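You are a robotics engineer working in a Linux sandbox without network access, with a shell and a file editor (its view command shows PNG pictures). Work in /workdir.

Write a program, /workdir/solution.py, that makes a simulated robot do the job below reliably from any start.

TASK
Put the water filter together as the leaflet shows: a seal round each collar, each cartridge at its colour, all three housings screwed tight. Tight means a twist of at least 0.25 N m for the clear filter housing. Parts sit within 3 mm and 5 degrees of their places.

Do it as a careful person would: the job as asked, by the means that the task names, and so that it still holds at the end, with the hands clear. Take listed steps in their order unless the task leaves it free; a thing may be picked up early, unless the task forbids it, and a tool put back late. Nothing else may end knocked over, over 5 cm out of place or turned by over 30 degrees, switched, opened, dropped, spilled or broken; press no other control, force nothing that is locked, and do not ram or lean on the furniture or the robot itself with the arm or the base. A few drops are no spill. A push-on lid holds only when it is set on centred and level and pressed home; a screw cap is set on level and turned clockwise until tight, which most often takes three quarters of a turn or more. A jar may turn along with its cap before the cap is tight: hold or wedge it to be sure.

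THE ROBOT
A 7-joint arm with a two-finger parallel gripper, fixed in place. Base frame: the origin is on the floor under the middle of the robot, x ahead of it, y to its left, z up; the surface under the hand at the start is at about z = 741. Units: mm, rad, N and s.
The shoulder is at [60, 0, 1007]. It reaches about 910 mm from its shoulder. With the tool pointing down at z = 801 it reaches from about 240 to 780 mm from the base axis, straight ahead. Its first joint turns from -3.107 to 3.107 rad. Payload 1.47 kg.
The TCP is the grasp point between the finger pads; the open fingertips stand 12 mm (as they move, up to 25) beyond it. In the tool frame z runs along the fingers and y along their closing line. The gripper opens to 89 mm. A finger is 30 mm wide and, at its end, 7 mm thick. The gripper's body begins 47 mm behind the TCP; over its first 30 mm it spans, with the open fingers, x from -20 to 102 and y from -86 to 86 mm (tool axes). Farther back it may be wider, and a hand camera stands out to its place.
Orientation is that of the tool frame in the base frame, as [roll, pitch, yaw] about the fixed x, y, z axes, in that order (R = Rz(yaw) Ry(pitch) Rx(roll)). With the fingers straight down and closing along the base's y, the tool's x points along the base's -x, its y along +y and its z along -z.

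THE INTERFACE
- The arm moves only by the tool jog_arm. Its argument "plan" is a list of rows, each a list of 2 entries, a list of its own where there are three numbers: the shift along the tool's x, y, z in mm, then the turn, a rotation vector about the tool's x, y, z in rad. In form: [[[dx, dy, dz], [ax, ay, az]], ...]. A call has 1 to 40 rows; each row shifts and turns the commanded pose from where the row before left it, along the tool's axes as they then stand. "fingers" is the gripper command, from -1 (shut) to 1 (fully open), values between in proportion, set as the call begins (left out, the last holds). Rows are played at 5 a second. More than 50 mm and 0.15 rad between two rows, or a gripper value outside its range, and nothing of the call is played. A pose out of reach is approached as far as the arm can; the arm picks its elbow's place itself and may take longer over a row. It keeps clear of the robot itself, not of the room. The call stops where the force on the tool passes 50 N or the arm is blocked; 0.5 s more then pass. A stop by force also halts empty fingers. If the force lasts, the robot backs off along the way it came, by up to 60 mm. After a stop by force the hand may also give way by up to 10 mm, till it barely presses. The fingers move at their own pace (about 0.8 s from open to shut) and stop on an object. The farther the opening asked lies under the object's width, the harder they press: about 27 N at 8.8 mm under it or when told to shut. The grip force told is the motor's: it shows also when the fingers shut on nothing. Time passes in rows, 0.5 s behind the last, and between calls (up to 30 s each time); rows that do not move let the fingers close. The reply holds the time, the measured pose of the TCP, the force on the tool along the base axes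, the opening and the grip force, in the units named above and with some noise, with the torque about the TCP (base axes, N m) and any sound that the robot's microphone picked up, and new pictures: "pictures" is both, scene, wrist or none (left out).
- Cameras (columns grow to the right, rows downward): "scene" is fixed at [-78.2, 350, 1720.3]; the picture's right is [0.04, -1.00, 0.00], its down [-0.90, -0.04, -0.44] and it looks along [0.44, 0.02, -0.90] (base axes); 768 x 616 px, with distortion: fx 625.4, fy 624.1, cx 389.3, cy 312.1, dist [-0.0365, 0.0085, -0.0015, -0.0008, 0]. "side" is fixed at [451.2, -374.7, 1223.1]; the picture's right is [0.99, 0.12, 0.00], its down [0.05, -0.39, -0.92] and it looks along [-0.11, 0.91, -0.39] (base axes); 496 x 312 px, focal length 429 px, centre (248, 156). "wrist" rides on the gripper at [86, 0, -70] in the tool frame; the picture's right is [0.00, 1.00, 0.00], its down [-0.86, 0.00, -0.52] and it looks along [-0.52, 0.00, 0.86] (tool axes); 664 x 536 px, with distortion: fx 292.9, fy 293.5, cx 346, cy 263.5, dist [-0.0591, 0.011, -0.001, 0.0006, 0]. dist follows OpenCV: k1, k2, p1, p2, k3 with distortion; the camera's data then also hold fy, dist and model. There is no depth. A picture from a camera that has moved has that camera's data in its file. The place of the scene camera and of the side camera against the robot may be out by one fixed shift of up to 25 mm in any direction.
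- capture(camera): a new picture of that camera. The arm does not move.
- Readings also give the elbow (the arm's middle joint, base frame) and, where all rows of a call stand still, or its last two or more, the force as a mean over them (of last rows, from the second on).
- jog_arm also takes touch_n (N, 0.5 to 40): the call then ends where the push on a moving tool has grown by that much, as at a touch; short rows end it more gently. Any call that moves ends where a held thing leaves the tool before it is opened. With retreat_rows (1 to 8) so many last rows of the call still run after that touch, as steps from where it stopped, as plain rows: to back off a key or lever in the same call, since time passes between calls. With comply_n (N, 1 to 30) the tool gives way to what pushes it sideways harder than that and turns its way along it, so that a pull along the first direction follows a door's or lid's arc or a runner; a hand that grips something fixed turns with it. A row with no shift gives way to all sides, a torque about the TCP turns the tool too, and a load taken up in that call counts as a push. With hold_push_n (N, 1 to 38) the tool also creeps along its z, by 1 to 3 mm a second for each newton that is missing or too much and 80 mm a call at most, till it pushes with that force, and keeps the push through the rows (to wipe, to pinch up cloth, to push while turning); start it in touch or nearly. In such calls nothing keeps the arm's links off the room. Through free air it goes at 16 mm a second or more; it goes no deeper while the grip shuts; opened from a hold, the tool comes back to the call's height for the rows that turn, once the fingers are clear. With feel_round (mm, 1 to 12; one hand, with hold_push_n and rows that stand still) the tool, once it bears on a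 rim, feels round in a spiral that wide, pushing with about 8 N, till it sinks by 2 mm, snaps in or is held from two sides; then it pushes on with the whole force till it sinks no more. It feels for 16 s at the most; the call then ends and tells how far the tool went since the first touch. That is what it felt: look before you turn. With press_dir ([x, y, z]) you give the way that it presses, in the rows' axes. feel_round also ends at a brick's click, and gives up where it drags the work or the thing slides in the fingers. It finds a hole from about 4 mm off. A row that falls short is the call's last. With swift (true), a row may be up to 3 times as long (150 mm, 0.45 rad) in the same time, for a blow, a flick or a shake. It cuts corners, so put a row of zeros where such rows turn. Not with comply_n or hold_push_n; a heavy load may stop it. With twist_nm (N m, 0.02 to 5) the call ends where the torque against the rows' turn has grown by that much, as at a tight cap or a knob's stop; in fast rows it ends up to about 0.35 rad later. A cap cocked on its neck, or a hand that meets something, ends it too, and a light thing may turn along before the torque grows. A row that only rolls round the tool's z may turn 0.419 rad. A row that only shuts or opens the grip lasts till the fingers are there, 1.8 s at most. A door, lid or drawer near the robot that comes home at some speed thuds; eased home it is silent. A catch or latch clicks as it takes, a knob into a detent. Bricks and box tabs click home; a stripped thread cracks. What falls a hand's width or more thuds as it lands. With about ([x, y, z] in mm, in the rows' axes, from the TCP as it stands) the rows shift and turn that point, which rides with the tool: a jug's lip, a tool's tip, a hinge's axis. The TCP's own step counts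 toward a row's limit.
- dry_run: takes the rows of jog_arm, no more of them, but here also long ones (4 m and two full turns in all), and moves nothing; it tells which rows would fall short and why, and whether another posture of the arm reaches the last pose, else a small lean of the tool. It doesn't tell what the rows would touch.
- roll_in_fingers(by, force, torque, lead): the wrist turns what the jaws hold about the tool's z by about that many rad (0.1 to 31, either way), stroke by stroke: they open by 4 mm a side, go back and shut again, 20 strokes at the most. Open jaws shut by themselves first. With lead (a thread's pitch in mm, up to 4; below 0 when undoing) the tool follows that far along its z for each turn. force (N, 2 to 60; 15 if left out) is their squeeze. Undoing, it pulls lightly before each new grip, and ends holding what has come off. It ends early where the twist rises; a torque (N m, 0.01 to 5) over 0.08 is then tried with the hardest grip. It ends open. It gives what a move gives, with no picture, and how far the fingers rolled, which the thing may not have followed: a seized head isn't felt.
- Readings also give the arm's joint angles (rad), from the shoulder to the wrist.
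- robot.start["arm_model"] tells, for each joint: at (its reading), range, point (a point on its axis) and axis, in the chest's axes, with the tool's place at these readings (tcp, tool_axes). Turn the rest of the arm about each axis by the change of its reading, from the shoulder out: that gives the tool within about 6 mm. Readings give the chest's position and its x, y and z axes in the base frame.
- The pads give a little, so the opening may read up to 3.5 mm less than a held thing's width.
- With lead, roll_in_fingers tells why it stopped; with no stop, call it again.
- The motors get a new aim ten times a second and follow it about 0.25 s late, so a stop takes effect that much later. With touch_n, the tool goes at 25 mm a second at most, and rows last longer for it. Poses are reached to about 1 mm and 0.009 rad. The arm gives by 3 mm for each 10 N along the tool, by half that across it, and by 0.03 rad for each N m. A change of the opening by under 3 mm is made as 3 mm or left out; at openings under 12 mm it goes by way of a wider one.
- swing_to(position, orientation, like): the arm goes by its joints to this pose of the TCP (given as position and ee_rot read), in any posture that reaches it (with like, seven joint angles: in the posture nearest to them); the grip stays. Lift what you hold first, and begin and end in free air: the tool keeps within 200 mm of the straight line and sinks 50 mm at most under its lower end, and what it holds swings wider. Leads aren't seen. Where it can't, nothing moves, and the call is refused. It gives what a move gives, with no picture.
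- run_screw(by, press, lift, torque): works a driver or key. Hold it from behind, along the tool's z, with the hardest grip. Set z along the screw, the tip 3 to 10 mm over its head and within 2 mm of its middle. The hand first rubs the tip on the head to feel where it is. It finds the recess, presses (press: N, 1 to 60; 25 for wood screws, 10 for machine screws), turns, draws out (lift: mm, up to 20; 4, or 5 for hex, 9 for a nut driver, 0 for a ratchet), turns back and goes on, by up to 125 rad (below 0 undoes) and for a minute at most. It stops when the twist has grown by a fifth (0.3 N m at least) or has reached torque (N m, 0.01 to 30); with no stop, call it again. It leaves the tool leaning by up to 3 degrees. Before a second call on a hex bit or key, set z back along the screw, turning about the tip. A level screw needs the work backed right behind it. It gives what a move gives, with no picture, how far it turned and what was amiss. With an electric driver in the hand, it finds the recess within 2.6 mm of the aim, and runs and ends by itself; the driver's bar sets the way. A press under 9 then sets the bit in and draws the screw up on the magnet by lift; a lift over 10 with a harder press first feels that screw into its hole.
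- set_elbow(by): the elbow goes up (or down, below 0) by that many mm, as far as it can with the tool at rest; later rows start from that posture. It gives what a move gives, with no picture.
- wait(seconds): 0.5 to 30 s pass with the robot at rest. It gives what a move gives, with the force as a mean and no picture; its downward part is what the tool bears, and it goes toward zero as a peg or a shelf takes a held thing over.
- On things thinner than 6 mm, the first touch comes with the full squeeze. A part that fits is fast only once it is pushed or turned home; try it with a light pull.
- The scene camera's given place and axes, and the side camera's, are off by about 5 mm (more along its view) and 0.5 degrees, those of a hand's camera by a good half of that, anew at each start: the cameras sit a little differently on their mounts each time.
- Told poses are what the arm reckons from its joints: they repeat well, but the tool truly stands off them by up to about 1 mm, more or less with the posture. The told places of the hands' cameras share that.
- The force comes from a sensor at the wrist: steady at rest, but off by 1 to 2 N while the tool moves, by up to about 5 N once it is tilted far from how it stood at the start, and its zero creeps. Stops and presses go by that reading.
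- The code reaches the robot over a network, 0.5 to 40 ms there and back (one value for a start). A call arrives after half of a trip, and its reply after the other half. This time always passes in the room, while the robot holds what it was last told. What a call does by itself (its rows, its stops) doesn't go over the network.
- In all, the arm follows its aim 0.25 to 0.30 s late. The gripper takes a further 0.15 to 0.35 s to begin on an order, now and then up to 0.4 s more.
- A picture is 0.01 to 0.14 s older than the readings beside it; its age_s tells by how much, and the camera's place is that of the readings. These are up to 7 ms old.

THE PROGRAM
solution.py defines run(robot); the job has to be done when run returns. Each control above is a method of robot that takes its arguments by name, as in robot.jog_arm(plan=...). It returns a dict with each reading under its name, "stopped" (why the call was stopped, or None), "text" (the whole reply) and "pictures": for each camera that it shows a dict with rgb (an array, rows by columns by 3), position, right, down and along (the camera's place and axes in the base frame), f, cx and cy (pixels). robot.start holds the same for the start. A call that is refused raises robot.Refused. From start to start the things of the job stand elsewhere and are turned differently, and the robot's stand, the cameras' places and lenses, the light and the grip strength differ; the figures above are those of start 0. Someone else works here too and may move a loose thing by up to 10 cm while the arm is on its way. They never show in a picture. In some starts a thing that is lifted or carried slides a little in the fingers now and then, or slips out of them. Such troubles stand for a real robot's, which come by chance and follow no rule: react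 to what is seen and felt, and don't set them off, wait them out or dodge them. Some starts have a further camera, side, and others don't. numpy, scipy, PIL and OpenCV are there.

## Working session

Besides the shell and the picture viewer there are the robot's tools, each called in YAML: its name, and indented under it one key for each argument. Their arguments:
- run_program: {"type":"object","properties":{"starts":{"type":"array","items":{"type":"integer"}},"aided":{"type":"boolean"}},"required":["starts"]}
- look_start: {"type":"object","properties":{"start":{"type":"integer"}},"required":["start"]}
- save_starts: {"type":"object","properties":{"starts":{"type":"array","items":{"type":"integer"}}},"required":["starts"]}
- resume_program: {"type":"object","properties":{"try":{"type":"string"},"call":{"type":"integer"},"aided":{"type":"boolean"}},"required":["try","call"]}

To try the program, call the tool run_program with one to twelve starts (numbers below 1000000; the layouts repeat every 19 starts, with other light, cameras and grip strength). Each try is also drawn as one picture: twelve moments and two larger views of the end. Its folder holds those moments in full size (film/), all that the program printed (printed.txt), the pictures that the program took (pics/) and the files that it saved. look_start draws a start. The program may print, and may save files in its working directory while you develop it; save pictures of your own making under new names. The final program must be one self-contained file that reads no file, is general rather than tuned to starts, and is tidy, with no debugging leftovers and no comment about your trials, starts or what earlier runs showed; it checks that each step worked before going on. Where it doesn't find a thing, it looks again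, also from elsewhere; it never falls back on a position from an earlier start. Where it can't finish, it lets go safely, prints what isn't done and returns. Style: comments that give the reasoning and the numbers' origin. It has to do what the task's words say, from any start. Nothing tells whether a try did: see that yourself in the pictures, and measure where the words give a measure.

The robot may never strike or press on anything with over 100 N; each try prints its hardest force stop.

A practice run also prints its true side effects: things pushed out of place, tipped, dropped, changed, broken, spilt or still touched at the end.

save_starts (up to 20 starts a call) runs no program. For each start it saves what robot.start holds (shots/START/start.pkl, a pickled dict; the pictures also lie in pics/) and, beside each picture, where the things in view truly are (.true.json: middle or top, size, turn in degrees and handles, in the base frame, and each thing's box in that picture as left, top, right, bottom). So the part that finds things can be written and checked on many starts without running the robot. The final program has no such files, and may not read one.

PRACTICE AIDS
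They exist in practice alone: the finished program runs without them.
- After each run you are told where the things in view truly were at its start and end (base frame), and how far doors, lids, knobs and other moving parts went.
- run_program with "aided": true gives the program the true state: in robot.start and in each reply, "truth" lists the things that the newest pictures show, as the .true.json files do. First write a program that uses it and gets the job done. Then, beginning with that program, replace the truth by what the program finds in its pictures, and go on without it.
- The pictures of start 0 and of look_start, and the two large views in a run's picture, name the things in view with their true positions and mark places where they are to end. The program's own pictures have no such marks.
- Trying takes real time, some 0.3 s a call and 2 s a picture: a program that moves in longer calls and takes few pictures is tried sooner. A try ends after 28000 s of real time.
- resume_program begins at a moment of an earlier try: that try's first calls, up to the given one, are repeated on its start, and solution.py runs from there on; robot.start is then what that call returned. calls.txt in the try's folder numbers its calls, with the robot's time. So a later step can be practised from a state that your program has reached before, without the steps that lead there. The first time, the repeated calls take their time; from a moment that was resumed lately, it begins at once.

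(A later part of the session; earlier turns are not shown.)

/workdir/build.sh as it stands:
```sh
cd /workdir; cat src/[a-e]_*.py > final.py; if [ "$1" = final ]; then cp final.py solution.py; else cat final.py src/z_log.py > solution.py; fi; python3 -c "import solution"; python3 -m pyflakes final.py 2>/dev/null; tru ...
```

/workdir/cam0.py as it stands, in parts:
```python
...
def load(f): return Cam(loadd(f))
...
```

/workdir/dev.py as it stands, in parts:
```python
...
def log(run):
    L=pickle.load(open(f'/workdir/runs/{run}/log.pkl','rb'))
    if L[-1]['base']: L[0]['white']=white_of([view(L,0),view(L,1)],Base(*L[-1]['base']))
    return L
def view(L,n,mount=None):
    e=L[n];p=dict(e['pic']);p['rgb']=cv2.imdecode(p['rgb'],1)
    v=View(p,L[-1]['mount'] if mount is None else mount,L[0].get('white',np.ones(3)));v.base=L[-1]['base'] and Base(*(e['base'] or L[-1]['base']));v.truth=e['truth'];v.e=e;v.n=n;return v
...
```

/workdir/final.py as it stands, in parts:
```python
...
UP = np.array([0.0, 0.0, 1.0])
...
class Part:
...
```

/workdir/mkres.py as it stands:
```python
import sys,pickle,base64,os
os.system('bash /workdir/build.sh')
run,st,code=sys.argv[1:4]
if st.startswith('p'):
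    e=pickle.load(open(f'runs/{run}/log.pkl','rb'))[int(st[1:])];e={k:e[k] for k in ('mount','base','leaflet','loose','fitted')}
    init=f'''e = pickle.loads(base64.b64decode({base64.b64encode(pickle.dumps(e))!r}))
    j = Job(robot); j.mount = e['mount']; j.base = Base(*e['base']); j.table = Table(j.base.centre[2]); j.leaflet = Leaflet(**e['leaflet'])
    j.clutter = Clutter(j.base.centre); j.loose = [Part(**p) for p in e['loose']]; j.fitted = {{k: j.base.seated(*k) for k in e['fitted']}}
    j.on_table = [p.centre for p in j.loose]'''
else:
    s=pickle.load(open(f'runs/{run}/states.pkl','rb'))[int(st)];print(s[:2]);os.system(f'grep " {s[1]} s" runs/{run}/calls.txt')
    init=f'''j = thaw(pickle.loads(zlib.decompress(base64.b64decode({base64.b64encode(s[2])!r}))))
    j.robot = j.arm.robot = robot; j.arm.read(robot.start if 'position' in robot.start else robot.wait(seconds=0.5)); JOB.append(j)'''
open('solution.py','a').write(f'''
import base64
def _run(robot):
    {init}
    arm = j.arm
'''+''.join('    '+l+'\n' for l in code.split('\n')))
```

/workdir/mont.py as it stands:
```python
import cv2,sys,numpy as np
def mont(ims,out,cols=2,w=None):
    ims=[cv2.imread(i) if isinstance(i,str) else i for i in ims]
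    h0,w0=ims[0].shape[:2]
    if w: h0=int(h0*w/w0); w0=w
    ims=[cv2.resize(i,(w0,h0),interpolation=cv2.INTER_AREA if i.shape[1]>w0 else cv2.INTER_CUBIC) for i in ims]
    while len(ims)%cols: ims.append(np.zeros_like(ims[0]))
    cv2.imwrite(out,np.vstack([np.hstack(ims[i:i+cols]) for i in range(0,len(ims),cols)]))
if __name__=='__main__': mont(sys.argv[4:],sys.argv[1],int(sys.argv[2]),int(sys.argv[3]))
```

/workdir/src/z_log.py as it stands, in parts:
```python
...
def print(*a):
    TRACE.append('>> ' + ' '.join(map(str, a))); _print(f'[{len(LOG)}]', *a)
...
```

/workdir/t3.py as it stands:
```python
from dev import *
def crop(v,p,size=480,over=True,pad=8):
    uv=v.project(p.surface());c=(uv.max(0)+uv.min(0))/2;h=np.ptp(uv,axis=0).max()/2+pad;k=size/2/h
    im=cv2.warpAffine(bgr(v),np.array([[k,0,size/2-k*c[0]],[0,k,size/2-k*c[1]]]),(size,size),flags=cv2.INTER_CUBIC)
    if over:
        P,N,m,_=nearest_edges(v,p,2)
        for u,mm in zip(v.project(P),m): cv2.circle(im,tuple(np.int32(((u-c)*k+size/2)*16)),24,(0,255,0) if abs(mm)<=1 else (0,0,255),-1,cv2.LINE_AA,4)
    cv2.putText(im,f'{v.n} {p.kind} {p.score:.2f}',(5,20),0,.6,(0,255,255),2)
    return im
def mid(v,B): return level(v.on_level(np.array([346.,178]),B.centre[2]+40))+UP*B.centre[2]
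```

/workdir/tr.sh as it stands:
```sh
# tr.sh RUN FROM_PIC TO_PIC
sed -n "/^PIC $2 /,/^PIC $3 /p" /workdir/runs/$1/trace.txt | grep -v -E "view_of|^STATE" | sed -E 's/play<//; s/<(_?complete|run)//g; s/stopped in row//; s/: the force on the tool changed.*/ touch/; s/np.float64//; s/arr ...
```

```bash
cd /workdir && bash tr.sh 023_start3 1 26 200 | grep -v "trim\|travel\|recover"
```

```text
PIC 2 ['approach', 'pick_seal', 'fit_seal', 'complete']
134.4 set_opening<approach<pick_seal<fit_seal n2 {'fingers': 0.57} p[534.7 355.2 865.2] e[-0.1 0.2 -0.1] F[-0.5, -0.8, 0.4] T0.03 w70.0 q[0.9 0.4 -0.3 1.8 -0. 0.8 0.7] 
135.2 move<approach<pick_seal<fit_seal n1 {} p[534.7 355. 867.5] e[0.1 -0.2 0. ] F[-0.7, -0.9, 0.2] T0.03 w70.0 q[0.9 0.4 -0.3 1.8 -0. 0.8 0.7] 
137.9 feel<pick_seal<fit_seal n11 {'touch_n': 4.0} p[544.7 354.7 813.5] e[0. -0.1 0.1] F[-0.2, -0.9, -0.1] T0.03 w70.0 q[0.9 0.5 -0.2 1.8 0. 0.6 0.7] 
141.3 feel<pick_seal<fit_seal n14 {'touch_n': 2} p[546.9 354.6 801. ] e[-0.2 -0.1 0.4] F[-0.7, -1.0, 0.2] T0.04 w70.0 q[0.9 0.6 -0.2 1.8 0. 0.6 0.7] 
143.4 set_opening<take<lift<pick_seal<fit_seal n2 {'fingers': -1.0} p[547. 354.5 801.3] e[-0.1 -0.2 0.7] F[-0.6, -0.8, 0.3] T0.03 w57.7 q[0.9 0.6 -0.2 1.8 0. 0.6 0.7] 
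144.7 move<lift<pick_seal<fit_seal n4 {} p[547.1 354.3 826.8] e[0. -0.4 1.2] F[-1.0, -0.7, 0.3] T0.01 w18.9 q[0.9 0.5 -0.2 1.8 -0. 0.7 0.7] 4: the held thing left the tool; the commanded pose is now t
!! ('the seal left the fingers',)
>> Collar 2, seal: the seal left the fingers.
inspect 1 seal (([-12.4, -0.1, 11.5]), 22, (1.0))
>> Collar 2: the seal does not sit right.
PIC 7 ['approach', 'pick_seal', 'fit_seal', 'complete']
164.3 set_opening<approach<pick_seal<fit_seal n2 {'fingers': 0.57} p[537.8 352.1 865.7] e[0.1 -0.6 -0.2] F[-0.7, -0.8, 0.1] T0.02 w69.6 q[0.7 0.4 -0.1 1.8 -0.1 0.7 0.7] 
165.1 move<approach<pick_seal<fit_seal n1 {} p[537.7 353.5 867.9] e[0.3 -0.3 0.3] F[-0.3, -0.8, 0.0] T0.02 w69.6 q[0.7 0.4 -0.1 1.8 -0.1 0.7 0.7] 
168.2 feel<pick_seal<fit_seal n12 {'touch_n': 4.0} p[548.1 354.4 813.5] e[0.4 0.1 -0. ] F[-0.8, -0.8, 0.6] T0.04 w69.6 q[0.7 0.5 -0.1 1.8 -0.1 0.6 0.7] 
171.6 feel<pick_seal<fit_seal n14 {'touch_n': 2} p[550. 355. 801.] e[-0.1 0.6 0.2] F[-0.6, -0.8, 0.1] T0.03 w69.6 q[0.7 0.6 -0.1 1.8 -0.1 0.6 0.7] 
173.7 set_opening<take<lift<pick_seal<fit_seal n2 {'fingers': -1.0} p[550.1 354.9 801.1] e[0. 0.5 0.3] F[-0.4, -0.7, 0.2] T0.03 w56.7 q[0.7 0.6 -0.1 1.8 -0.1 0.6 0.7] 
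175.1 move<lift<pick_seal<fit_seal n4 {} p[550.1 354.7 826.1] e[0. 0.3 0.3] F[-0.4, -0.8, 0.0] T0.02 w11.5 q[0.7 0.5 -0.1 1.8 -0.1 0.7 0.7] 4: the held thing left the tool; the commanded pose is now t
!! ('the seal left the fingers',)
>> Collar 2, seal: the seal left the fingers.
inspect 1 seal (([-0.8, 0.2, 8.8]), 13, (1.0))
>> Collar 2: the seal does not sit right.
inspect 1 seal (([-1.3, 0.5, 9.7]), 13, (1.0))
PIC 14 ['approach', 'pick_seal', 'fit_seal', 'complete']
199.9 set_opening<approach<pick_seal<fit_seal n2 {'fingers': 0.57} p[547.9 365.2 862.7] e[0.2 -0.7 0.9] F[-0.3, -0.6, 0.2] T0.03 w70.0 q[0.8 0.5 -0.1 1.7 -0.2 0.9 1.5] 
200.7 move<approach<pick_seal<fit_seal n1 {} p[547.9 365.5 863.5] e[-0.4 -0.7 -0.1] F[-0.7, -1.4, -0.3] T0.05 w70.0 q[0.8 0.5 -0.1 1.7 -0.2 0.9 1.5] 
203.4 feel<pick_seal<fit_seal n11 {'touch_n': 4.0} p[559.4 358.2 810.7] e[0.5 -0.6 0.5] F[-0.5, -1.0, 0.7] T0.05 w70.0 q[0.8 0.6 -0.1 1.7 -0.2 0.8 1.5] 
207.3 feel<pick_seal<fit_seal n13 {'touch_n': 2} p[561.5 357.5 798.4] e[0.3 -0.1 1.3] F[-1.0, -1.2, 2.0] T0.06 w70.0 q[0.8 0.6 -0.1 1.7 -0.3 0.8 1.5] 
209.4 set_opening<take<lift<pick_seal<fit_seal n2 {'fingers': -1.0} p[560.5 356.5 801.5] e[-0.7 -1.1 4.4] F[-5.7, -4.3, 9.1] T-0.14 w58.1 q[0.8 0.6 -0.1 1.7 -0.3 0.8 1.5] 
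211.5 move<lift<pick_seal<fit_seal n4 {} p[560.8 357. 822.6] e[-0.4 -0.6 0.5] F[-0.8, -0.8, 0.7] T0.04 w0.0 q[0.8 0.6 -0.1 1.7 -0.2 0.8 1.4] 4: the held thing left the tool; the commanded pose is now 
!! ('the seal left the fingers',)
>> Collar 2, seal: the seal left the fingers.
inspect 1 seal (([0.3, -0.6, 9.4]), 13, (1.0))
>> Collar 2: the seal does not sit right.
inspect 1 seal (([0.3, -0.7, 9.1]), 13, (1.0))
PIC 21 ['approach', 'pick_seal', 'fit_seal', 'complete']
235.2 set_opening<approach<pick_seal<fit_seal n2 {'fingers': 0.57} p[568.8 332.3 860.4] e[-0.6 0.2 -0.1] F[-0.7, -0.9, 0.0] T-0.02 w70.0 q[0.1 0.6 0.5 1.7 0. 0.9 -1.3] 
235.9 move<approach<pick_seal<fit_seal n1 {} p[569.4 331.2 863.6] e[-0.2 -0.3 0.5] F[-0.6, -0.6, 0.4] T-0.02 w70.0 q[0.1 0.6 0.5 1.7 0. 0.9 -1.3] 
238.7 feel<pick_seal<fit_seal n11 {'touch_n': 4.0} p[565.8 346.7 810.9] e[-0.3 0.1 0.6] F[-0.5, -1.1, 0.7] T-0.02 w70.0 q[0.1 0.7 0.5 1.7 -0. 0.8 -1.3] 
242.0 feel<pick_seal<fit_seal n14 {'touch_n': 2} p[564.5 350. 798.9] e[-0.7 -0.1 1.1] F[-0.7, -1.3, 1.8] T-0.02 w70.0 q[0.1 0.7 0.5 1.7 -0. 0.7 -1.3] 
244.1 set_opening<take<lift<pick_seal<fit_seal n2 {'fingers': -1.0} p[565.6 349.9 803. ] e[0.4 -0.2 5.2] F[-4.6, -4.8, 9.6] T-0.06 w53.9 q[0.1 0.7 0.5 1.7 -0. 0.7 -1.3] 
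246.8 move<lift<pick_seal<fit_seal n4 {} p[564.4 350.1 823.1] e[-0.8 -0. 0.3] F[-0.7, -1.7, -14.0] T-0.08 w47.9 q[0.1 0.7 0.5 1.7 -0. 0.8 -1.3] 
!! ('the seal left the fingers',)
>> Collar 2, seal: the seal left the fingers.
>> The filter base has been moved.
inspect 1 seal (([-0.6, -1.2, 1.5]), 3, (0.94))
```

```bash
cd /workdir && python3 mkres.py 022_start3 2 "arm.held = None; arm.aim = arm.pose; j.bad_grasps = []
def lift(part, seen, width):
    for w in (62, 58, 55, 52, 49):
        arm.set_opening(w); print(w, arm.opening, arm.reply['grasp_force']); j.picture()
    for k in range(3):
        arm.move(arm.aim[0] + 10 * UP, step=5); print(arm.opening, arm.reply['grasp_force']); j.picture()
    for w in (44, 36, 0):
        arm.set_opening(w); print(w, arm.opening, arm.reply['grasp_force']); j.picture()
j.lift = lift
j.pick_seal(j.find('seal'))" && python3 -c "import solution"
```

```text
76 114.0 s jog_arm
(('the seal left the fingers',), 114.0)
```

resume_program:
  try: "022_start3"
  call: 83
  aided: true

```text
start 3: the program ran to its end; ended at 150 s after 23 calls; force stops 0; side effects: none; picture: runs/024_start3/film.png
truly, at the start (base frame, mm): water filter base middle [582.0, 339.0, 802.0], turned -42.0 degrees; red seal ring middle [398.0, 312.0, 753.0], turned -41.0 degrees; white filter cartridge middle [728.0, 98.0, 794.0], turned -151.0 degrees; red seal ring middle [462.0, 256.0, 753.0], turned -41.0 degrees; black filter cartridge middle [647.0, 85.0, 794.0], turned -148.0 degrees; red seal ring middle [526.0, 200.0, 753.0], turned -41.0 degrees; orange filter cartridge middle [820.0, 161.0, 794.0], turned -93.0 degrees; clear filter housing middle [331.0, 431.0, 768.0], turned 42.0 degrees; clear filter housing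 middle [342.0, 564.0, 768.0], turned 150.0 degrees; clear filter housing middle [453.0, 663.0, 768.0], turned -18.0 degrees; seal rest middle [462.0, 256.0, 745.0], turned -41.0 degrees
truly, at the end (base frame, mm): water filter base middle [582.0, 339.0, 802.0], turned -42.0 degrees; red seal ring middle [501.0, 409.0, 779.0], turned -81.0 degrees; white filter cartridge middle [728.0, 98.0, 794.0], turned -151.0 degrees; red seal ring middle [551.0, 354.0, 790.0], turned -68.0 degrees; black filter cartridge middle [647.0, 85.0, 794.0], turned -148.0 degrees; red seal ring middle [526.0, 200.0, 753.0], turned -41.0 degrees; orange filter cartridge middle [820.0, 161.0, 794.0], turned -93.0 degrees; clear filter housing middle [331.0, 431.0, 768.0], turned 42.0 degrees; clear filter housing middle [342.0, 564.0, 768.0], turned 150.0 degrees; clear filter housing middle [453.0, 663.0, 768.0], turned -18.0 degrees; seal rest middle [462.0, 256.0, 745.0], turned -41.0 degrees; water filter leaflet middle [754.0, 522.0, 871.0], turned -51.0 degrees
[3] 62 61.9 0.0
[4] 58 58.1 0.1
[5] 55 57.7 9.7
[6] 52 57.7 17.4
[7] 49 57.7 27.5
[8] 53.9 13.9
[9] a}'); snap(a)
                                                                  ~~~~^^^
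  File "solution.py", line 1819, in snap
    STATES.append((why, j.arm.reply['time'], zlib.compress(pickle.dumps(freeze(j))))); TRACE.append(f'STATE {len(STATES) - 1}')
                                                           ~~~~~~~~~~~~^^^^^^^^^^^
AttributeError: Can't get local object '_run.<locals>.lift'

[9] twists []
```

```bash
cd /workdir && tail -8 runs/024_start3/trace.txt | cut -c1-250; cat > t10.py <<'E'
from t3 import *
L=log(sys.argv[1]);ims=[]
for n in map(int,sys.argv[2:]):
    v=view(L,n)
    rings=[t for t in v.truth if 'ring' in t['name'].lower()]
    t=max(rings,key=lambda t:t['centre'][2]);print(n,t, v.e['pose'][0])
    ims.append(crop(v,Part('seal',np.array(t['centre'],float),UP),over=False,pad=45))
mont(ims,'v/a.png',3,480)
E
python3 t10.py 024_start3 3 7 8
```

```text
150.0 play<move<lift<pick_seal<_run n2 {} p[548.8 354.5 820.2] e[-0.5 -0.  -0.4] F[-0.4, -1.0, -0.2] T0.0 w46.9 q[ 0.8  0.6 -0.2  1.6  0.2  0.9  0.5]  stopped in row 2: the held thing left the tool; the commanded pose is now the measured one
!! ('the arm was stopped: stopped in row 2: the held thing left the tool; the commanded pose is now the measured one',)
>> a}'); snap(a)
                                                                  ~~~~^^^
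  File "solution.py", line 1819, in snap
    STATES.append((why, j.arm.reply['time'], zlib.compress(pickle.dumps(freeze(j))))); TRACE.append(f'STATE {len(STATES) - 1}')
                                                           ~~~~~~~~~~~~^^^^^^^^^^^
AttributeError: Can't get local object '_run.<locals>.lift'
3 {'name': 'red seal ring', 'centre': [550.0, 354.0, 789.0], 'size': [58.0, 58.0, 4.0], 'yaw': -67.0, 'tilt': 22, 'foot_top_z': [773.0, 805.0]} [549.3 354.4 800.4]
7 {'name': 'red seal ring', 'centre': [550.0, 354.0, 789.0], 'size': [58.0, 58.0, 4.0], 'yaw': -67.0, 'tilt': 22, 'foot_top_z': [773.0, 805.0]} [549.3 354.4 800.6]
8 {'name': 'red seal ring', 'centre': [550.0, 354.0, 795.0], 'size': [58.0, 58.0, 4.0], 'yaw': -67.0, 'tilt': 22, 'foot_top_z': [779.0, 811.0]} [549.2 354.4 810. ]
```

View /workdir/v/a.png

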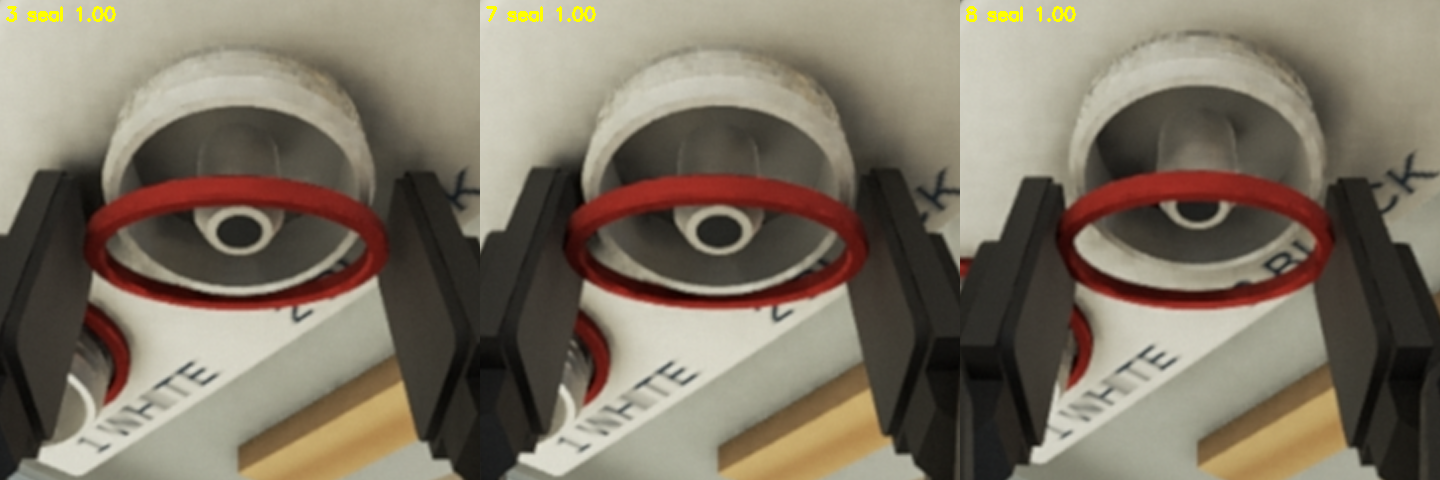

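```bash
cd /workdir && python3 mkres.py 020_start0 0 "seal = j.find('seal')
R = pointing_down(turns(24))
seen, p, R = j.approach(seal, seal.centre - (finger_reach(70) + 7) * R[:, :, 2], R, 10 * abs(R[:, :, 1] @ j.base.axes[:, 0]), 70, 55, 40)
arm.feel(p); print(arm.feel(p - 14 * UP, force=2, step=1))
def show(w):
    v = j.picture(); t = min(v.truth, key=lambda t: norm(t['centre'] - arm.p)); print(w, arm.opening, arm.reply['grasp_force'], t['centre'] - arm.p, t['size'], t['tilt'], arm.reply['stopped'])
for w in (60, 55):
    arm.set_opening(w); show(w)
for k in range(4):
    arm.play([(arm.aim[0] + 5 * UP, R)]); show(w)
for w in (52, 48, 40, 30):
    arm.set_opening(w); show(w)
    arm.play([(arm.aim[0] + 5 * UP, R)]); show(w)" && python3 -c "import solution"
```

```text
34 61.9 s jog_arm
((0, 'seal'), 61.9)
```

resume_program:
  try: "020_start0"
  call: 34
  aided: true

```text
start 0: the program ran to its end; ended at 94 s after 38 calls; force stops 0; side effects: none; picture: runs/025_start0/film.png
truly, at the start (base frame, mm): water filter base middle [307.0, 471.0, 804.0], turned 132.0 degrees; red seal ring middle [216.0, 355.0, 755.0], turned -49.0 degrees; white filter cartridge middle [521.0, 290.0, 796.0], turned 131.0 degrees; red seal ring middle [272.0, 291.0, 755.0], turned -49.0 degrees; black filter cartridge middle [426.0, 170.0, 796.0], turned 50.0 degrees; red seal ring middle [329.0, 227.0, 755.0], turned -49.0 degrees; orange filter cartridge middle [612.0, 319.0, 796.0], turned 16.0 degrees; clear filter housing middle [52.0, 481.0, 770.0], turned -75.0 degrees; clear filter housing middle [93.0, 644.0, 770.0], turned -5.0 degrees; clear filter housing middle [156.0, 718.0, 811.0], turned -64.0 degrees; seal rest middle [272.0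, 291.0, 747.0], turned -49.0 degrees; water filter leaflet middle [466.0, 598.0, 874.0], turned -48.0 degrees
truly, at the end (base frame, mm): water filter base middle [307.0, 471.0, 804.0], turned 132.0 degrees; red seal ring middle [216.0, 355.0, 755.0], turned -49.0 degrees; white filter cartridge middle [521.0, 290.0, 796.0], turned 131.0 degrees; red seal ring middle [272.0, 291.0, 755.0], turned -49.0 degrees; black filter cartridge middle [426.0, 170.0, 796.0], turned 50.0 degrees; red seal ring middle [329.0, 228.0, 755.0], turned -49.0 degrees; orange filter cartridge middle [612.0, 319.0, 796.0], turned 16.0 degrees; clear filter housing middle [52.0, 481.0, 770.0], turned -75.0 degrees; clear filter housing middle [93.0, 644.0, 770.0], turned -5.0 degrees; clear filter housing middle [156.0, 718.0, 811.0], turned -64.0 degrees; seal rest middle [272.0, 291.0, 747.0], turned -49.0 degrees; water filter leaflet middle [466.0, 598.0, 874.0], turned -48.0 degrees
[3] False
[4] 60 60.0 0.0 [ -0.1  -0.5 -11.9] [58.0, 58.0, 4.0] 0 None
[5] 55 55.2 0.4 [ -0.1   0.5 -11.9] [58.0, 58.0, 4.0] 0 None
[6] 55 55.2 0.7 [  0.1  -0.4 -13.7] [58.0, 58.0, 4.0] 0 None
[7] 55 55.5 0.7 [  0.2  -0.2 -19.7] [58.0, 58.0, 4.0] 1 None
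[8] 55 54.8 0.1 [  0.2   0.8 -26.4] [58.0, 58.0, 4.0] 0 None
[9] 55 54.8 0.1 [  0.2   1.  -31.5] [58.0, 58.0, 4.0] 0 None
[10] 52 52.0 0.1 [  0.1   0.9 -31.6] [58.0, 58.0, 4.0] 0 None
[11] 52 52.0 0.1 [  0.4   0.9 -37.1] [58.0, 58.0, 4.0] 0 None
[12] 48 48.0 0.0 [  0.4   0.9 -37. ] [58.0, 58.0, 4.0] 0 None
[13] 48 48.0 0.1 [ -0.4   0.9 -42.2] [58.0, 58.0, 4.0] 0 None
[14] 40 40.0 0.0 [ -0.5   1.  -42.3] [58.0, 58.0, 4.0] 0 None
[15] 40 40.0 0.0 [  0.    0.4 -46.5] [58.0, 58.0, 4.0] 0 None
[16] 30 30.0 0.0 [  0.    0.3 -46.6] [58.0, 58.0, 4.0] 0 None
[17] 30 30.0 0.0 [  0.2   0.4 -51.7] [58.0, 58.0, 4.0] 0 None
[17] twists []
```

```bash
cd /workdir && python3 mkres.py 020_start0 0 "seal = j.find('seal')
R = pointing_down(turns(24))
seen, p, R = j.approach(seal, seal.centre - (finger_reach(70) + 7) * R[:, :, 2], R, 10 * abs(R[:, :, 1] @ j.base.axes[:, 0]), 70, 55, 40)
arm.feel(p); print(arm.feel(p - 14 * UP, force=2, step=1)); p = arm.aim[0]
def show(w):
    v = j.picture(); t = min(v.truth, key=lambda t: norm(t['centre'] - arm.p)); print(w, arm.opening, arm.reply['grasp_force'], t['centre'] - arm.p, t['size'], t['tilt'], arm.reply['stopped'])
for w in (51, 46, 40, 30, 0):
    arm.set_opening(w); show(w)
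    for k in range(2):
        arm.play([(arm.aim[0] + 4 * UP, R)]); show(w)
    arm.set_opening(72); arm.feel(p)" && python3 -c "import solution"
```

```text
34 61.9 s jog_arm
((0, 'seal'), 61.9)
```

resume_program:
  try: "020_start0"
  call: 34
  aided: true

```text
start 0: the program ran to its end; ended at 109 s after 50 calls; force stops 0; side effects: none; picture: runs/026_start0/film.png
truly, at the start (base frame, mm): water filter base middle [307.0, 471.0, 804.0], turned 132.0 degrees; red seal ring middle [216.0, 355.0, 755.0], turned -49.0 degrees; white filter cartridge middle [521.0, 290.0, 796.0], turned 131.0 degrees; red seal ring middle [272.0, 291.0, 755.0], turned -49.0 degrees; black filter cartridge middle [426.0, 170.0, 796.0], turned 50.0 degrees; red seal ring middle [329.0, 227.0, 755.0], turned -49.0 degrees; orange filter cartridge middle [612.0, 319.0, 796.0], turned 16.0 degrees; clear filter housing middle [52.0, 481.0, 770.0], turned -75.0 degrees; clear filter housing middle [93.0, 644.0, 770.0], turned -5.0 degrees; clear filter housing middle [156.0, 718.0, 811.0], turned -64.0 degrees; seal rest middle [272.0, 291.0, 747.0], turned -49.0 degrees; water filter leaflet middle [466.0, 598.0, 874.0], turned -48.0 degrees
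truly, at the end (base frame, mm): water filter base middle [307.0, 471.0, 804.0], turned 132.0 degrees; red seal ring middle [209.0, 346.0, 755.0], turned -46.0 degrees; white filter cartridge middle [521.0, 290.0, 796.0], turned 131.0 degrees; red seal ring middle [269.0, 286.0, 755.0], turned -42.0 degrees; black filter cartridge middle [426.0, 170.0, 796.0], turned 50.0 degrees; red seal ring middle [329.0, 226.0, 755.0], turned -51.0 degrees; orange filter cartridge middle [612.0, 319.0, 796.0], turned 16.0 degrees; clear filter housing middle [52.0, 481.0, 770.0], turned -75.0 degrees; clear filter housing middle [93.0, 644.0, 770.0], turned -5.0 degrees; clear filter housing middle [156.0, 718.0, 811.0], turned -64.0 degrees; seal rest middle [269.0, 286.0, 747.0], turned -45.0 degrees; water filter leaflet middle [466.0, 598.0, 874.0], turned -48.0 degrees
[3] False
[4] 51 51.2 0.1 [  0.   -0.2 -12. ] [58.0, 58.0, 4.0] 0 None
[5] 51 51.2 0.6 [  0.   -0.2 -16. ] [58.0, 58.0, 4.0] 0 None
[6] 51 51.2 0.5 [ -0.2  -0.2 -19.1] [58.0, 58.0, 4.0] 0 None
[7] 46 46.5 1.2 [ -0.3   0.6 -12.3] [58.0, 58.0, 4.0] 0 None
[8] 46 46.8 0.9 [ -0.6   0.  -16.5] [58.0, 58.0, 4.0] 0 None
[9] 46 46.8 1.4 [  0.    0.8 -19.6] [58.0, 58.0, 4.0] 0 None
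[10] 40 39.5 0.8 [ -0.3   0.3 -12.2] [58.0, 58.0, 4.0] 0 None
[11] 40 40.0 0.8 [ -0.1   0.4 -16.5] [58.0, 58.0, 4.0] 0 None
[12] 40 40.0 0.4 [ -0.2   0.5 -20.1] [58.0, 58.0, 4.0] 0 None
[13] 30 36.0 15.6 [ -0.1  -0.5 -12.8] [58.0, 58.0, 4.0] 0 None
[14] 30 36.0 15.9 [  0.2  -0.5 -12.4] [58.0, 58.0, 4.0] 0 None
[15] 30 36.0 15.6 [ -0.1  -0.4 -12.3] [58.0, 58.0, 4.0] 0 None
[16] 0 36.0 27.0 [  0.3  -0.4 -12.6] [58.0, 58.0, 4.0] 0 None
[17] 0 36.0 27.1 [  0.3  -0.5 -12.3] [58.0, 58.0, 4.0] 0 None
[18] 0 36.0 26.5 [  0.3  -0.4 -11.7] [58.0, 58.0, 4.0] 0 None
[18] twists []
```

```bash
cd /workdir && bash tr.sh 022_start3 36 78 200 | grep -v "trim\|travel\|recover\|^PIC" | grep -i "settle\|inspect" | sed -E 's/ q\[.*\]//; s/<settle_seal<fit_seal//'; python3 -c "
from dev import *
L=log('022_start3')
for n in (32,38,42,48,52,56,62,66,70,74,78):
    print(n,[(t['centre'],t['tilt']) for t in L[n]['truth'] if 'ring' in t['name'] or 'base' in t['name']])
print([t for t in L[14]['truth'] if 'rest' in t['name']])
"
```

```text
inspect 1 seal (([-0.3, 0.2, 19. ]), 10, (0.9))
204.9 set_opening n2 {'fingers': 0.14} p[564.8 354.3 822.5] e[-0.1 -0.5 -0.1] F[-0.4, -1.1, 0.6] T0.01 w50.8 
209.1 feel n18 {'touch_n': 6} p[565.3 354.3 803.9] e[0.4 -0.5 7.3] F[-0.6, -0.9, 2.8] T0.01 w50.8 18 touch
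210.7 move n5 {} p[563.9 354.8 846.9] e[-0.7 0.3 -0.1] F[-0.7, -1.1, 0.6] T0.01 w50.8 
inspect 1 seal (([4.5, 1.6, 16.4]), 31, (0.98))
inspect 1 seal (([4.4, -2.6, 11.4]), 21, (1.0))
267.9 feel n15 {'touch_n': 4.0} p[565.4 353.8 799.6] e[0.8 -0.7 0.6] F[-0.7, -1.1, 0.4] T0.01 w88.9 
270.1 set_opening n2 {'fingers': 0.61} p[565.4 353.8 799.6] e[0.8 -0.7 0.6] F[-0.6, -1.0, 0.3] T0.01 w72.1 
271.6 set_opening n2 {'fingers': 0.28} p[566.2 354.3 801. ] e[1.6 -0.2 2. ] F[0.5, -1.8, 2.8] T0.01 w57.0 
273.0 set_opening n2 {'fingers': 0.48} p[565. 354.1 799.1] e[0.4 -0.4 0.1] F[-0.6, -1.2, 0.2] T0.01 w66.5 
275.3 set_opening n2 {'fingers': 0.14} p[564.3 354.6 823.1] e[0.2 -0.2 0.2] F[-0.6, -1.1, 0.5] T0.01 w51.1 
277.8 feel n18 {'touch_n': 6} p[563.7 355.3 815.8] e[-0.4 0.5 18.9] F[-3.1, -0.7, 2.0] T0.03 w50.4 10 touch
279.1 move n4 {} p[565.4 354.3 846. ] e[0.8 -0.2 -1. ] F[-0.5, -1.1, 0.1] T0.01 w50.4 
inspect 1 seal (([0.3, -0.2, 8. ]), 9, (1.0))
294.8 set_opening n2 {'fingers': 0.14} p[564.3 354.8 823.1] e[0.1 0. 0.2] F[-0.7, -0.8, 0.3] T0.01 w50.4 
298.9 feel n18 {'touch_n': 6} p[564.7 354.2 803.3] e[0.5 -0.6 6.4] F[-0.8, -1.6, 1.2] T0.02 w50.4 18 touch
300.4 move n5 {} p[564.2 354. 846.9] e[-0.4 -0.5 -0.1] F[-0.7, -1.0, 0.0] T0.01 w50.4 
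inspect 1 seal (([0.3, 0.3, 4.6]), 5, (0.94))
inspect 2 seal (([3.4, -4.9, 10.7]), 21, (1.0))
358.7 feel n15 {'touch_n': 4.0} p[628.9 298. 798.5] e[0.9 0.1 -0.5] F[-0.5, -0.9, 0.4] T0.01 w88.9 
360.3 set_opening n2 {'fingers': 0.61} p[628.8 298. 798.5] e[0.8 0.1 -0.5] F[-0.6, -0.8, 0.3] T0.01 w71.8 
362.0 set_opening n2 {'fingers': 0.28} p[631.1 295.3 801.1] e[3.1 -2.6 2.1] F[1.3, -3.8, 1.8] T0.01 w57.7 
363.6 set_opening n2 {'fingers': 0.48} p[628.6 297.1 798.8] e[0.6 -0.8 -0.2] F[-0.6, -1.1, 0.1] T0.01 w65.5 
367.6 set_opening n2 {'fingers': 0.14} p[627.2 297.9 823. ] e[0.2 0.2 0.1] F[-0.6, -1.1, 0.2] T0.01 w50.4 
371.6 feel n18 {'touch_n': 6} p[628.3 297.8 805.1] e[1.3 0.1 8.2] F[-0.8, -1.3, 1.6] T0.0 w50.4 18 touch
373.1 move n5 {} p[627.6 297.3 846.5] e[-0.4 -0.6 -0.5] F[-0.9, -1.2, -0.2] T0.01 w50.4 
inspect 2 seal (([3.2, -4.2, 11.8]), 22, (1.0))
389.9 feel n15 {'touch_n': 4.0} p[627.7 298.3 799.5] e[-0.3 0.4 0.5] F[-0.4, -1.1, 0.3] T0.01 w88.5 
392.0 set_opening n2 {'fingers': 0.61} p[628. 298.6 798.4] e[-0. 0.7 -0.6] F[-0.6, -0.9, 0.4] T0.02 w71.8 
393.6 set_opening n2 {'fingers': 0.28} p[630.2 295.4 800.9] e[2.2 -2.5 1.9] F[0.9, -4.0, 3.1] T0.01 w57.0 
395.3 set_opening n2 {'fingers': 0.48} p[630.3 295.3 801.1] e[2.3 -2.6 2.1] F[-0.5, -0.8, 0.3] T0.0 w65.5 
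399.1 set_opening n2 {'fingers': 0.14} p[628. 297.6 823. ] e[-0.1 0.4 -0.3] F[-0.6, -1.1, 0.3] T0.02 w50.8 
403.1 feel n18 {'touch_n': 6} p[627.9 299. 804.8] e[-0.2 1.8 7.5] F[-0.7, 0.1, 0.8] T0.02 w52.1 17 touch
404.3 move n5 {} p[628.2 297.3 822.7] e[0.2 -0.6 -24.3] F[-0.8, -0.9, 0.1] T0.02 w50.8 3: the held thing left the tool; the commanded pose is now t
inspect 2 seal (([0.2, -1.5, 9.3]), 11, (0.89))
426.2 set_opening n2 {'fingers': 0.14} p[627.4 298. 822.6] e[-0.7 0.5 -0.8] F[-0.7, -0.9, 0.2] T0.02 w50.8 
429.4 feel n18 {'touch_n': 6} p[628.2 299.2 810. ] e[0.1 1.7 12.6] F[0.1, 0.3, -0.5] T0.03 w52.5 13 touch
430.7 move n4 {} p[627.6 296.6 848. ] e[-0.4 -1.3 1. ] F[-1.0, -1.0, 0.1] T0.02 w50.8 
inspect 2 seal (([0.2, -1.4, 9.4]), 11, (1.0))
450.4 feel n15 {'touch_n': 4.0} p[628.4 297.4 798.5] e[0.4 -0.5 -0.5] F[-0.8, -1.0, 0.5] T0.02 w88.9 
452.0 set_opening n2 {'fingers': 0.61} p[628.4 297.5 798.5] e[0.4 -0.4 -0.5] F[-0.7, -0.8, 0.3] T0.02 w71.8 
453.4 set_opening n2 {'fingers': 0.28} p[628.7 296.4 799. ] e[0.7 -1.5 -0. ] F[-0.7, -3.5, 0.6] T0.02 w57.0 
454.7 set_opening n2 {'fingers': 0.48} p[628. 297.9 798.5] e[-0. 0. -0.5] F[-0.7, -1.0, 0.5] T0.02 w66.1 
458.5 set_opening n2 {'fingers': 0.14} p[627.8 297.9 823.1] e[-0.1 0.2 -0.4] F[-1.0, -1.1, 0.1] T0.01 w51.1 
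462.8 feel n18 {'touch_n': 6} p[628.4 297.5 803.2] e[0.5 -0.2 5.7] F[-1.4, -1.8, 1.9] T0.03 w51.1 18 touch
464.3 move n5 {} p[627.6 298.1 847.1] e[-0.4 0.2 0.1] F[-0.7, -0.8, 0.2] T0.02 w51.1 
32 [([582.0, 339.0, 802.0], 0), ([501.0, 409.0, 779.0], 0), ([547.0, 354.0, 789.0], 21), ([526.0, 200.0, 753.0], 0)]
38 [([582.0, 339.0, 802.0], 0), ([501.0, 409.0, 779.0], 0), ([547.0, 353.0, 789.0], 21), ([565.0, 354.0, 797.0], 11)]
42 [([582.0, 339.0, 802.0], 0), ([501.0, 409.0, 779.0], 0), ([547.0, 355.0, 789.0], 21), ([569.0, 356.0, 794.0], 32)]
48 [([582.0, 339.0, 802.0], 0), ([501.0, 410.0, 779.0], 0), ([569.0, 352.0, 789.0], 21), ([594.0, 341.0, 789.0], 22)]
52 [([582.0, 339.0, 802.0], 0), ([501.0, 410.0, 779.0], 0), ([565.0, 354.0, 784.0], 11), ([587.0, 341.0, 790.0], 23)]
56 [([582.0, 339.0, 802.0], 0), ([501.0, 410.0, 779.0], 0), ([565.0, 354.0, 779.0], 0), ([587.0, 341.0, 790.0], 23)]
62 [([582.0, 339.0, 802.0], 0), ([501.0, 409.0, 779.0], 0), ([565.0, 354.0, 779.0], 0), ([632.0, 292.0, 789.0], 21)]
66 [([582.0, 339.0, 802.0], 0), ([501.0, 409.0, 779.0], 0), ([565.0, 354.0, 779.0], 0), ([631.0, 293.0, 789.0], 21)]
70 [([581.0, 338.0, 802.0], 0), ([501.0, 409.0, 779.0], 0), ([565.0, 353.0, 779.0], 0), ([628.0, 296.0, 785.0], 13)]
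74 [([581.0, 338.0, 802.0], 0), ([501.0, 409.0, 779.0], 0), ([565.0, 353.0, 779.0], 0), ([628.0, 296.0, 785.0], 12)]
78 [([581.0, 338.0, 802.0], 0), ([501.0, 409.0, 779.0], 0), ([565.0, 353.0, 779.0], 0), ([627.0, 296.0, 779.0], 0)]
[{'name': 'seal rest', 'centre': [462.0, 256.0, 745.0], 'size': [250.0, 36.0, 12.0], 'yaw': -41.0, 'tilt': 0, 'foot_top_z': [739.0, 751.0]}]
```

```bash
cd /workdir && python3 -c "
from dev import *
for r in sorted(glob.glob('runs/0[12]*/log.pkl')):
    try: L=pickle.load(open(r,'rb'))
    except Exception: continue
    if len(L)<20 or not L[0]['by'] or 'find_base' not in L[0]['by']: continue
    e=L[14]; t=[t for x in L[:14] for t in x['truth'] or [] if 'base' in t['name']]
    if t and e['base']: print(r, round(e['base'][0][2]-(t[0]['centre'][2]-63),1), e['mount'][:3], np.degrees(e['mount'][3:]))
"
```

```text
runs/015_start3/log.pkl -1.1 [-1.05 -2.28  1.7 ] [-0.09  0.45 -0.17]
runs/016_start13/log.pkl -0.8 [ 1.15 -0.99  1.1 ] [ 0.05  0.41 -0.05]
runs/016_start3/log.pkl -1.2 [-0.97 -2.54  1.81] [-0.12  0.45 -0.17]
runs/016_start6/log.pkl -0.8 [-2.83 -1.91 -1.54] [-0.06  0.19  0.01]
runs/017_start13/log.pkl -0.6 [ 1.25 -0.96  0.98] [ 0.04  0.4  -0.04]
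runs/017_start3/log.pkl -1.3 [-0.91 -2.41  1.84] [-0.09  0.45 -0.2 ]
runs/017_start6/log.pkl -0.8 [-2.72 -1.97 -1.46] [-0.07  0.16  0.03]
runs/020_start0/log.pkl -0.4 [-0.33 -0.29 -2.15] [-0.16 -0.1   0.26]
runs/020_start13/log.pkl -0.9 [ 1.3  -1.1   1.18] [ 0.03  0.4  -0.1 ]
runs/020_start3/log.pkl -1.1 [-0.94 -2.22  1.66] [-0.08  0.45 -0.21]
runs/020_start6/log.pkl -0.6 [-2.94 -1.9  -1.8 ] [-0.07  0.21  0.01]
runs/022_start13/log.pkl -1.1 [ 1.06 -0.97  1.35] [0.07 0.42 0.01]
runs/022_start2/log.pkl -2.9 [ 0.6  -0.22  1.96] [-0.35  0.15  0.12]
runs/022_start3/log.pkl -1.7 [-0.88 -2.85  2.18] [-0.15  0.39 -0.05]
runs/022_start8/log.pkl -1.3 [ 3.73 -2.35  3.47] [-0.47  0.12 -0.05]
```

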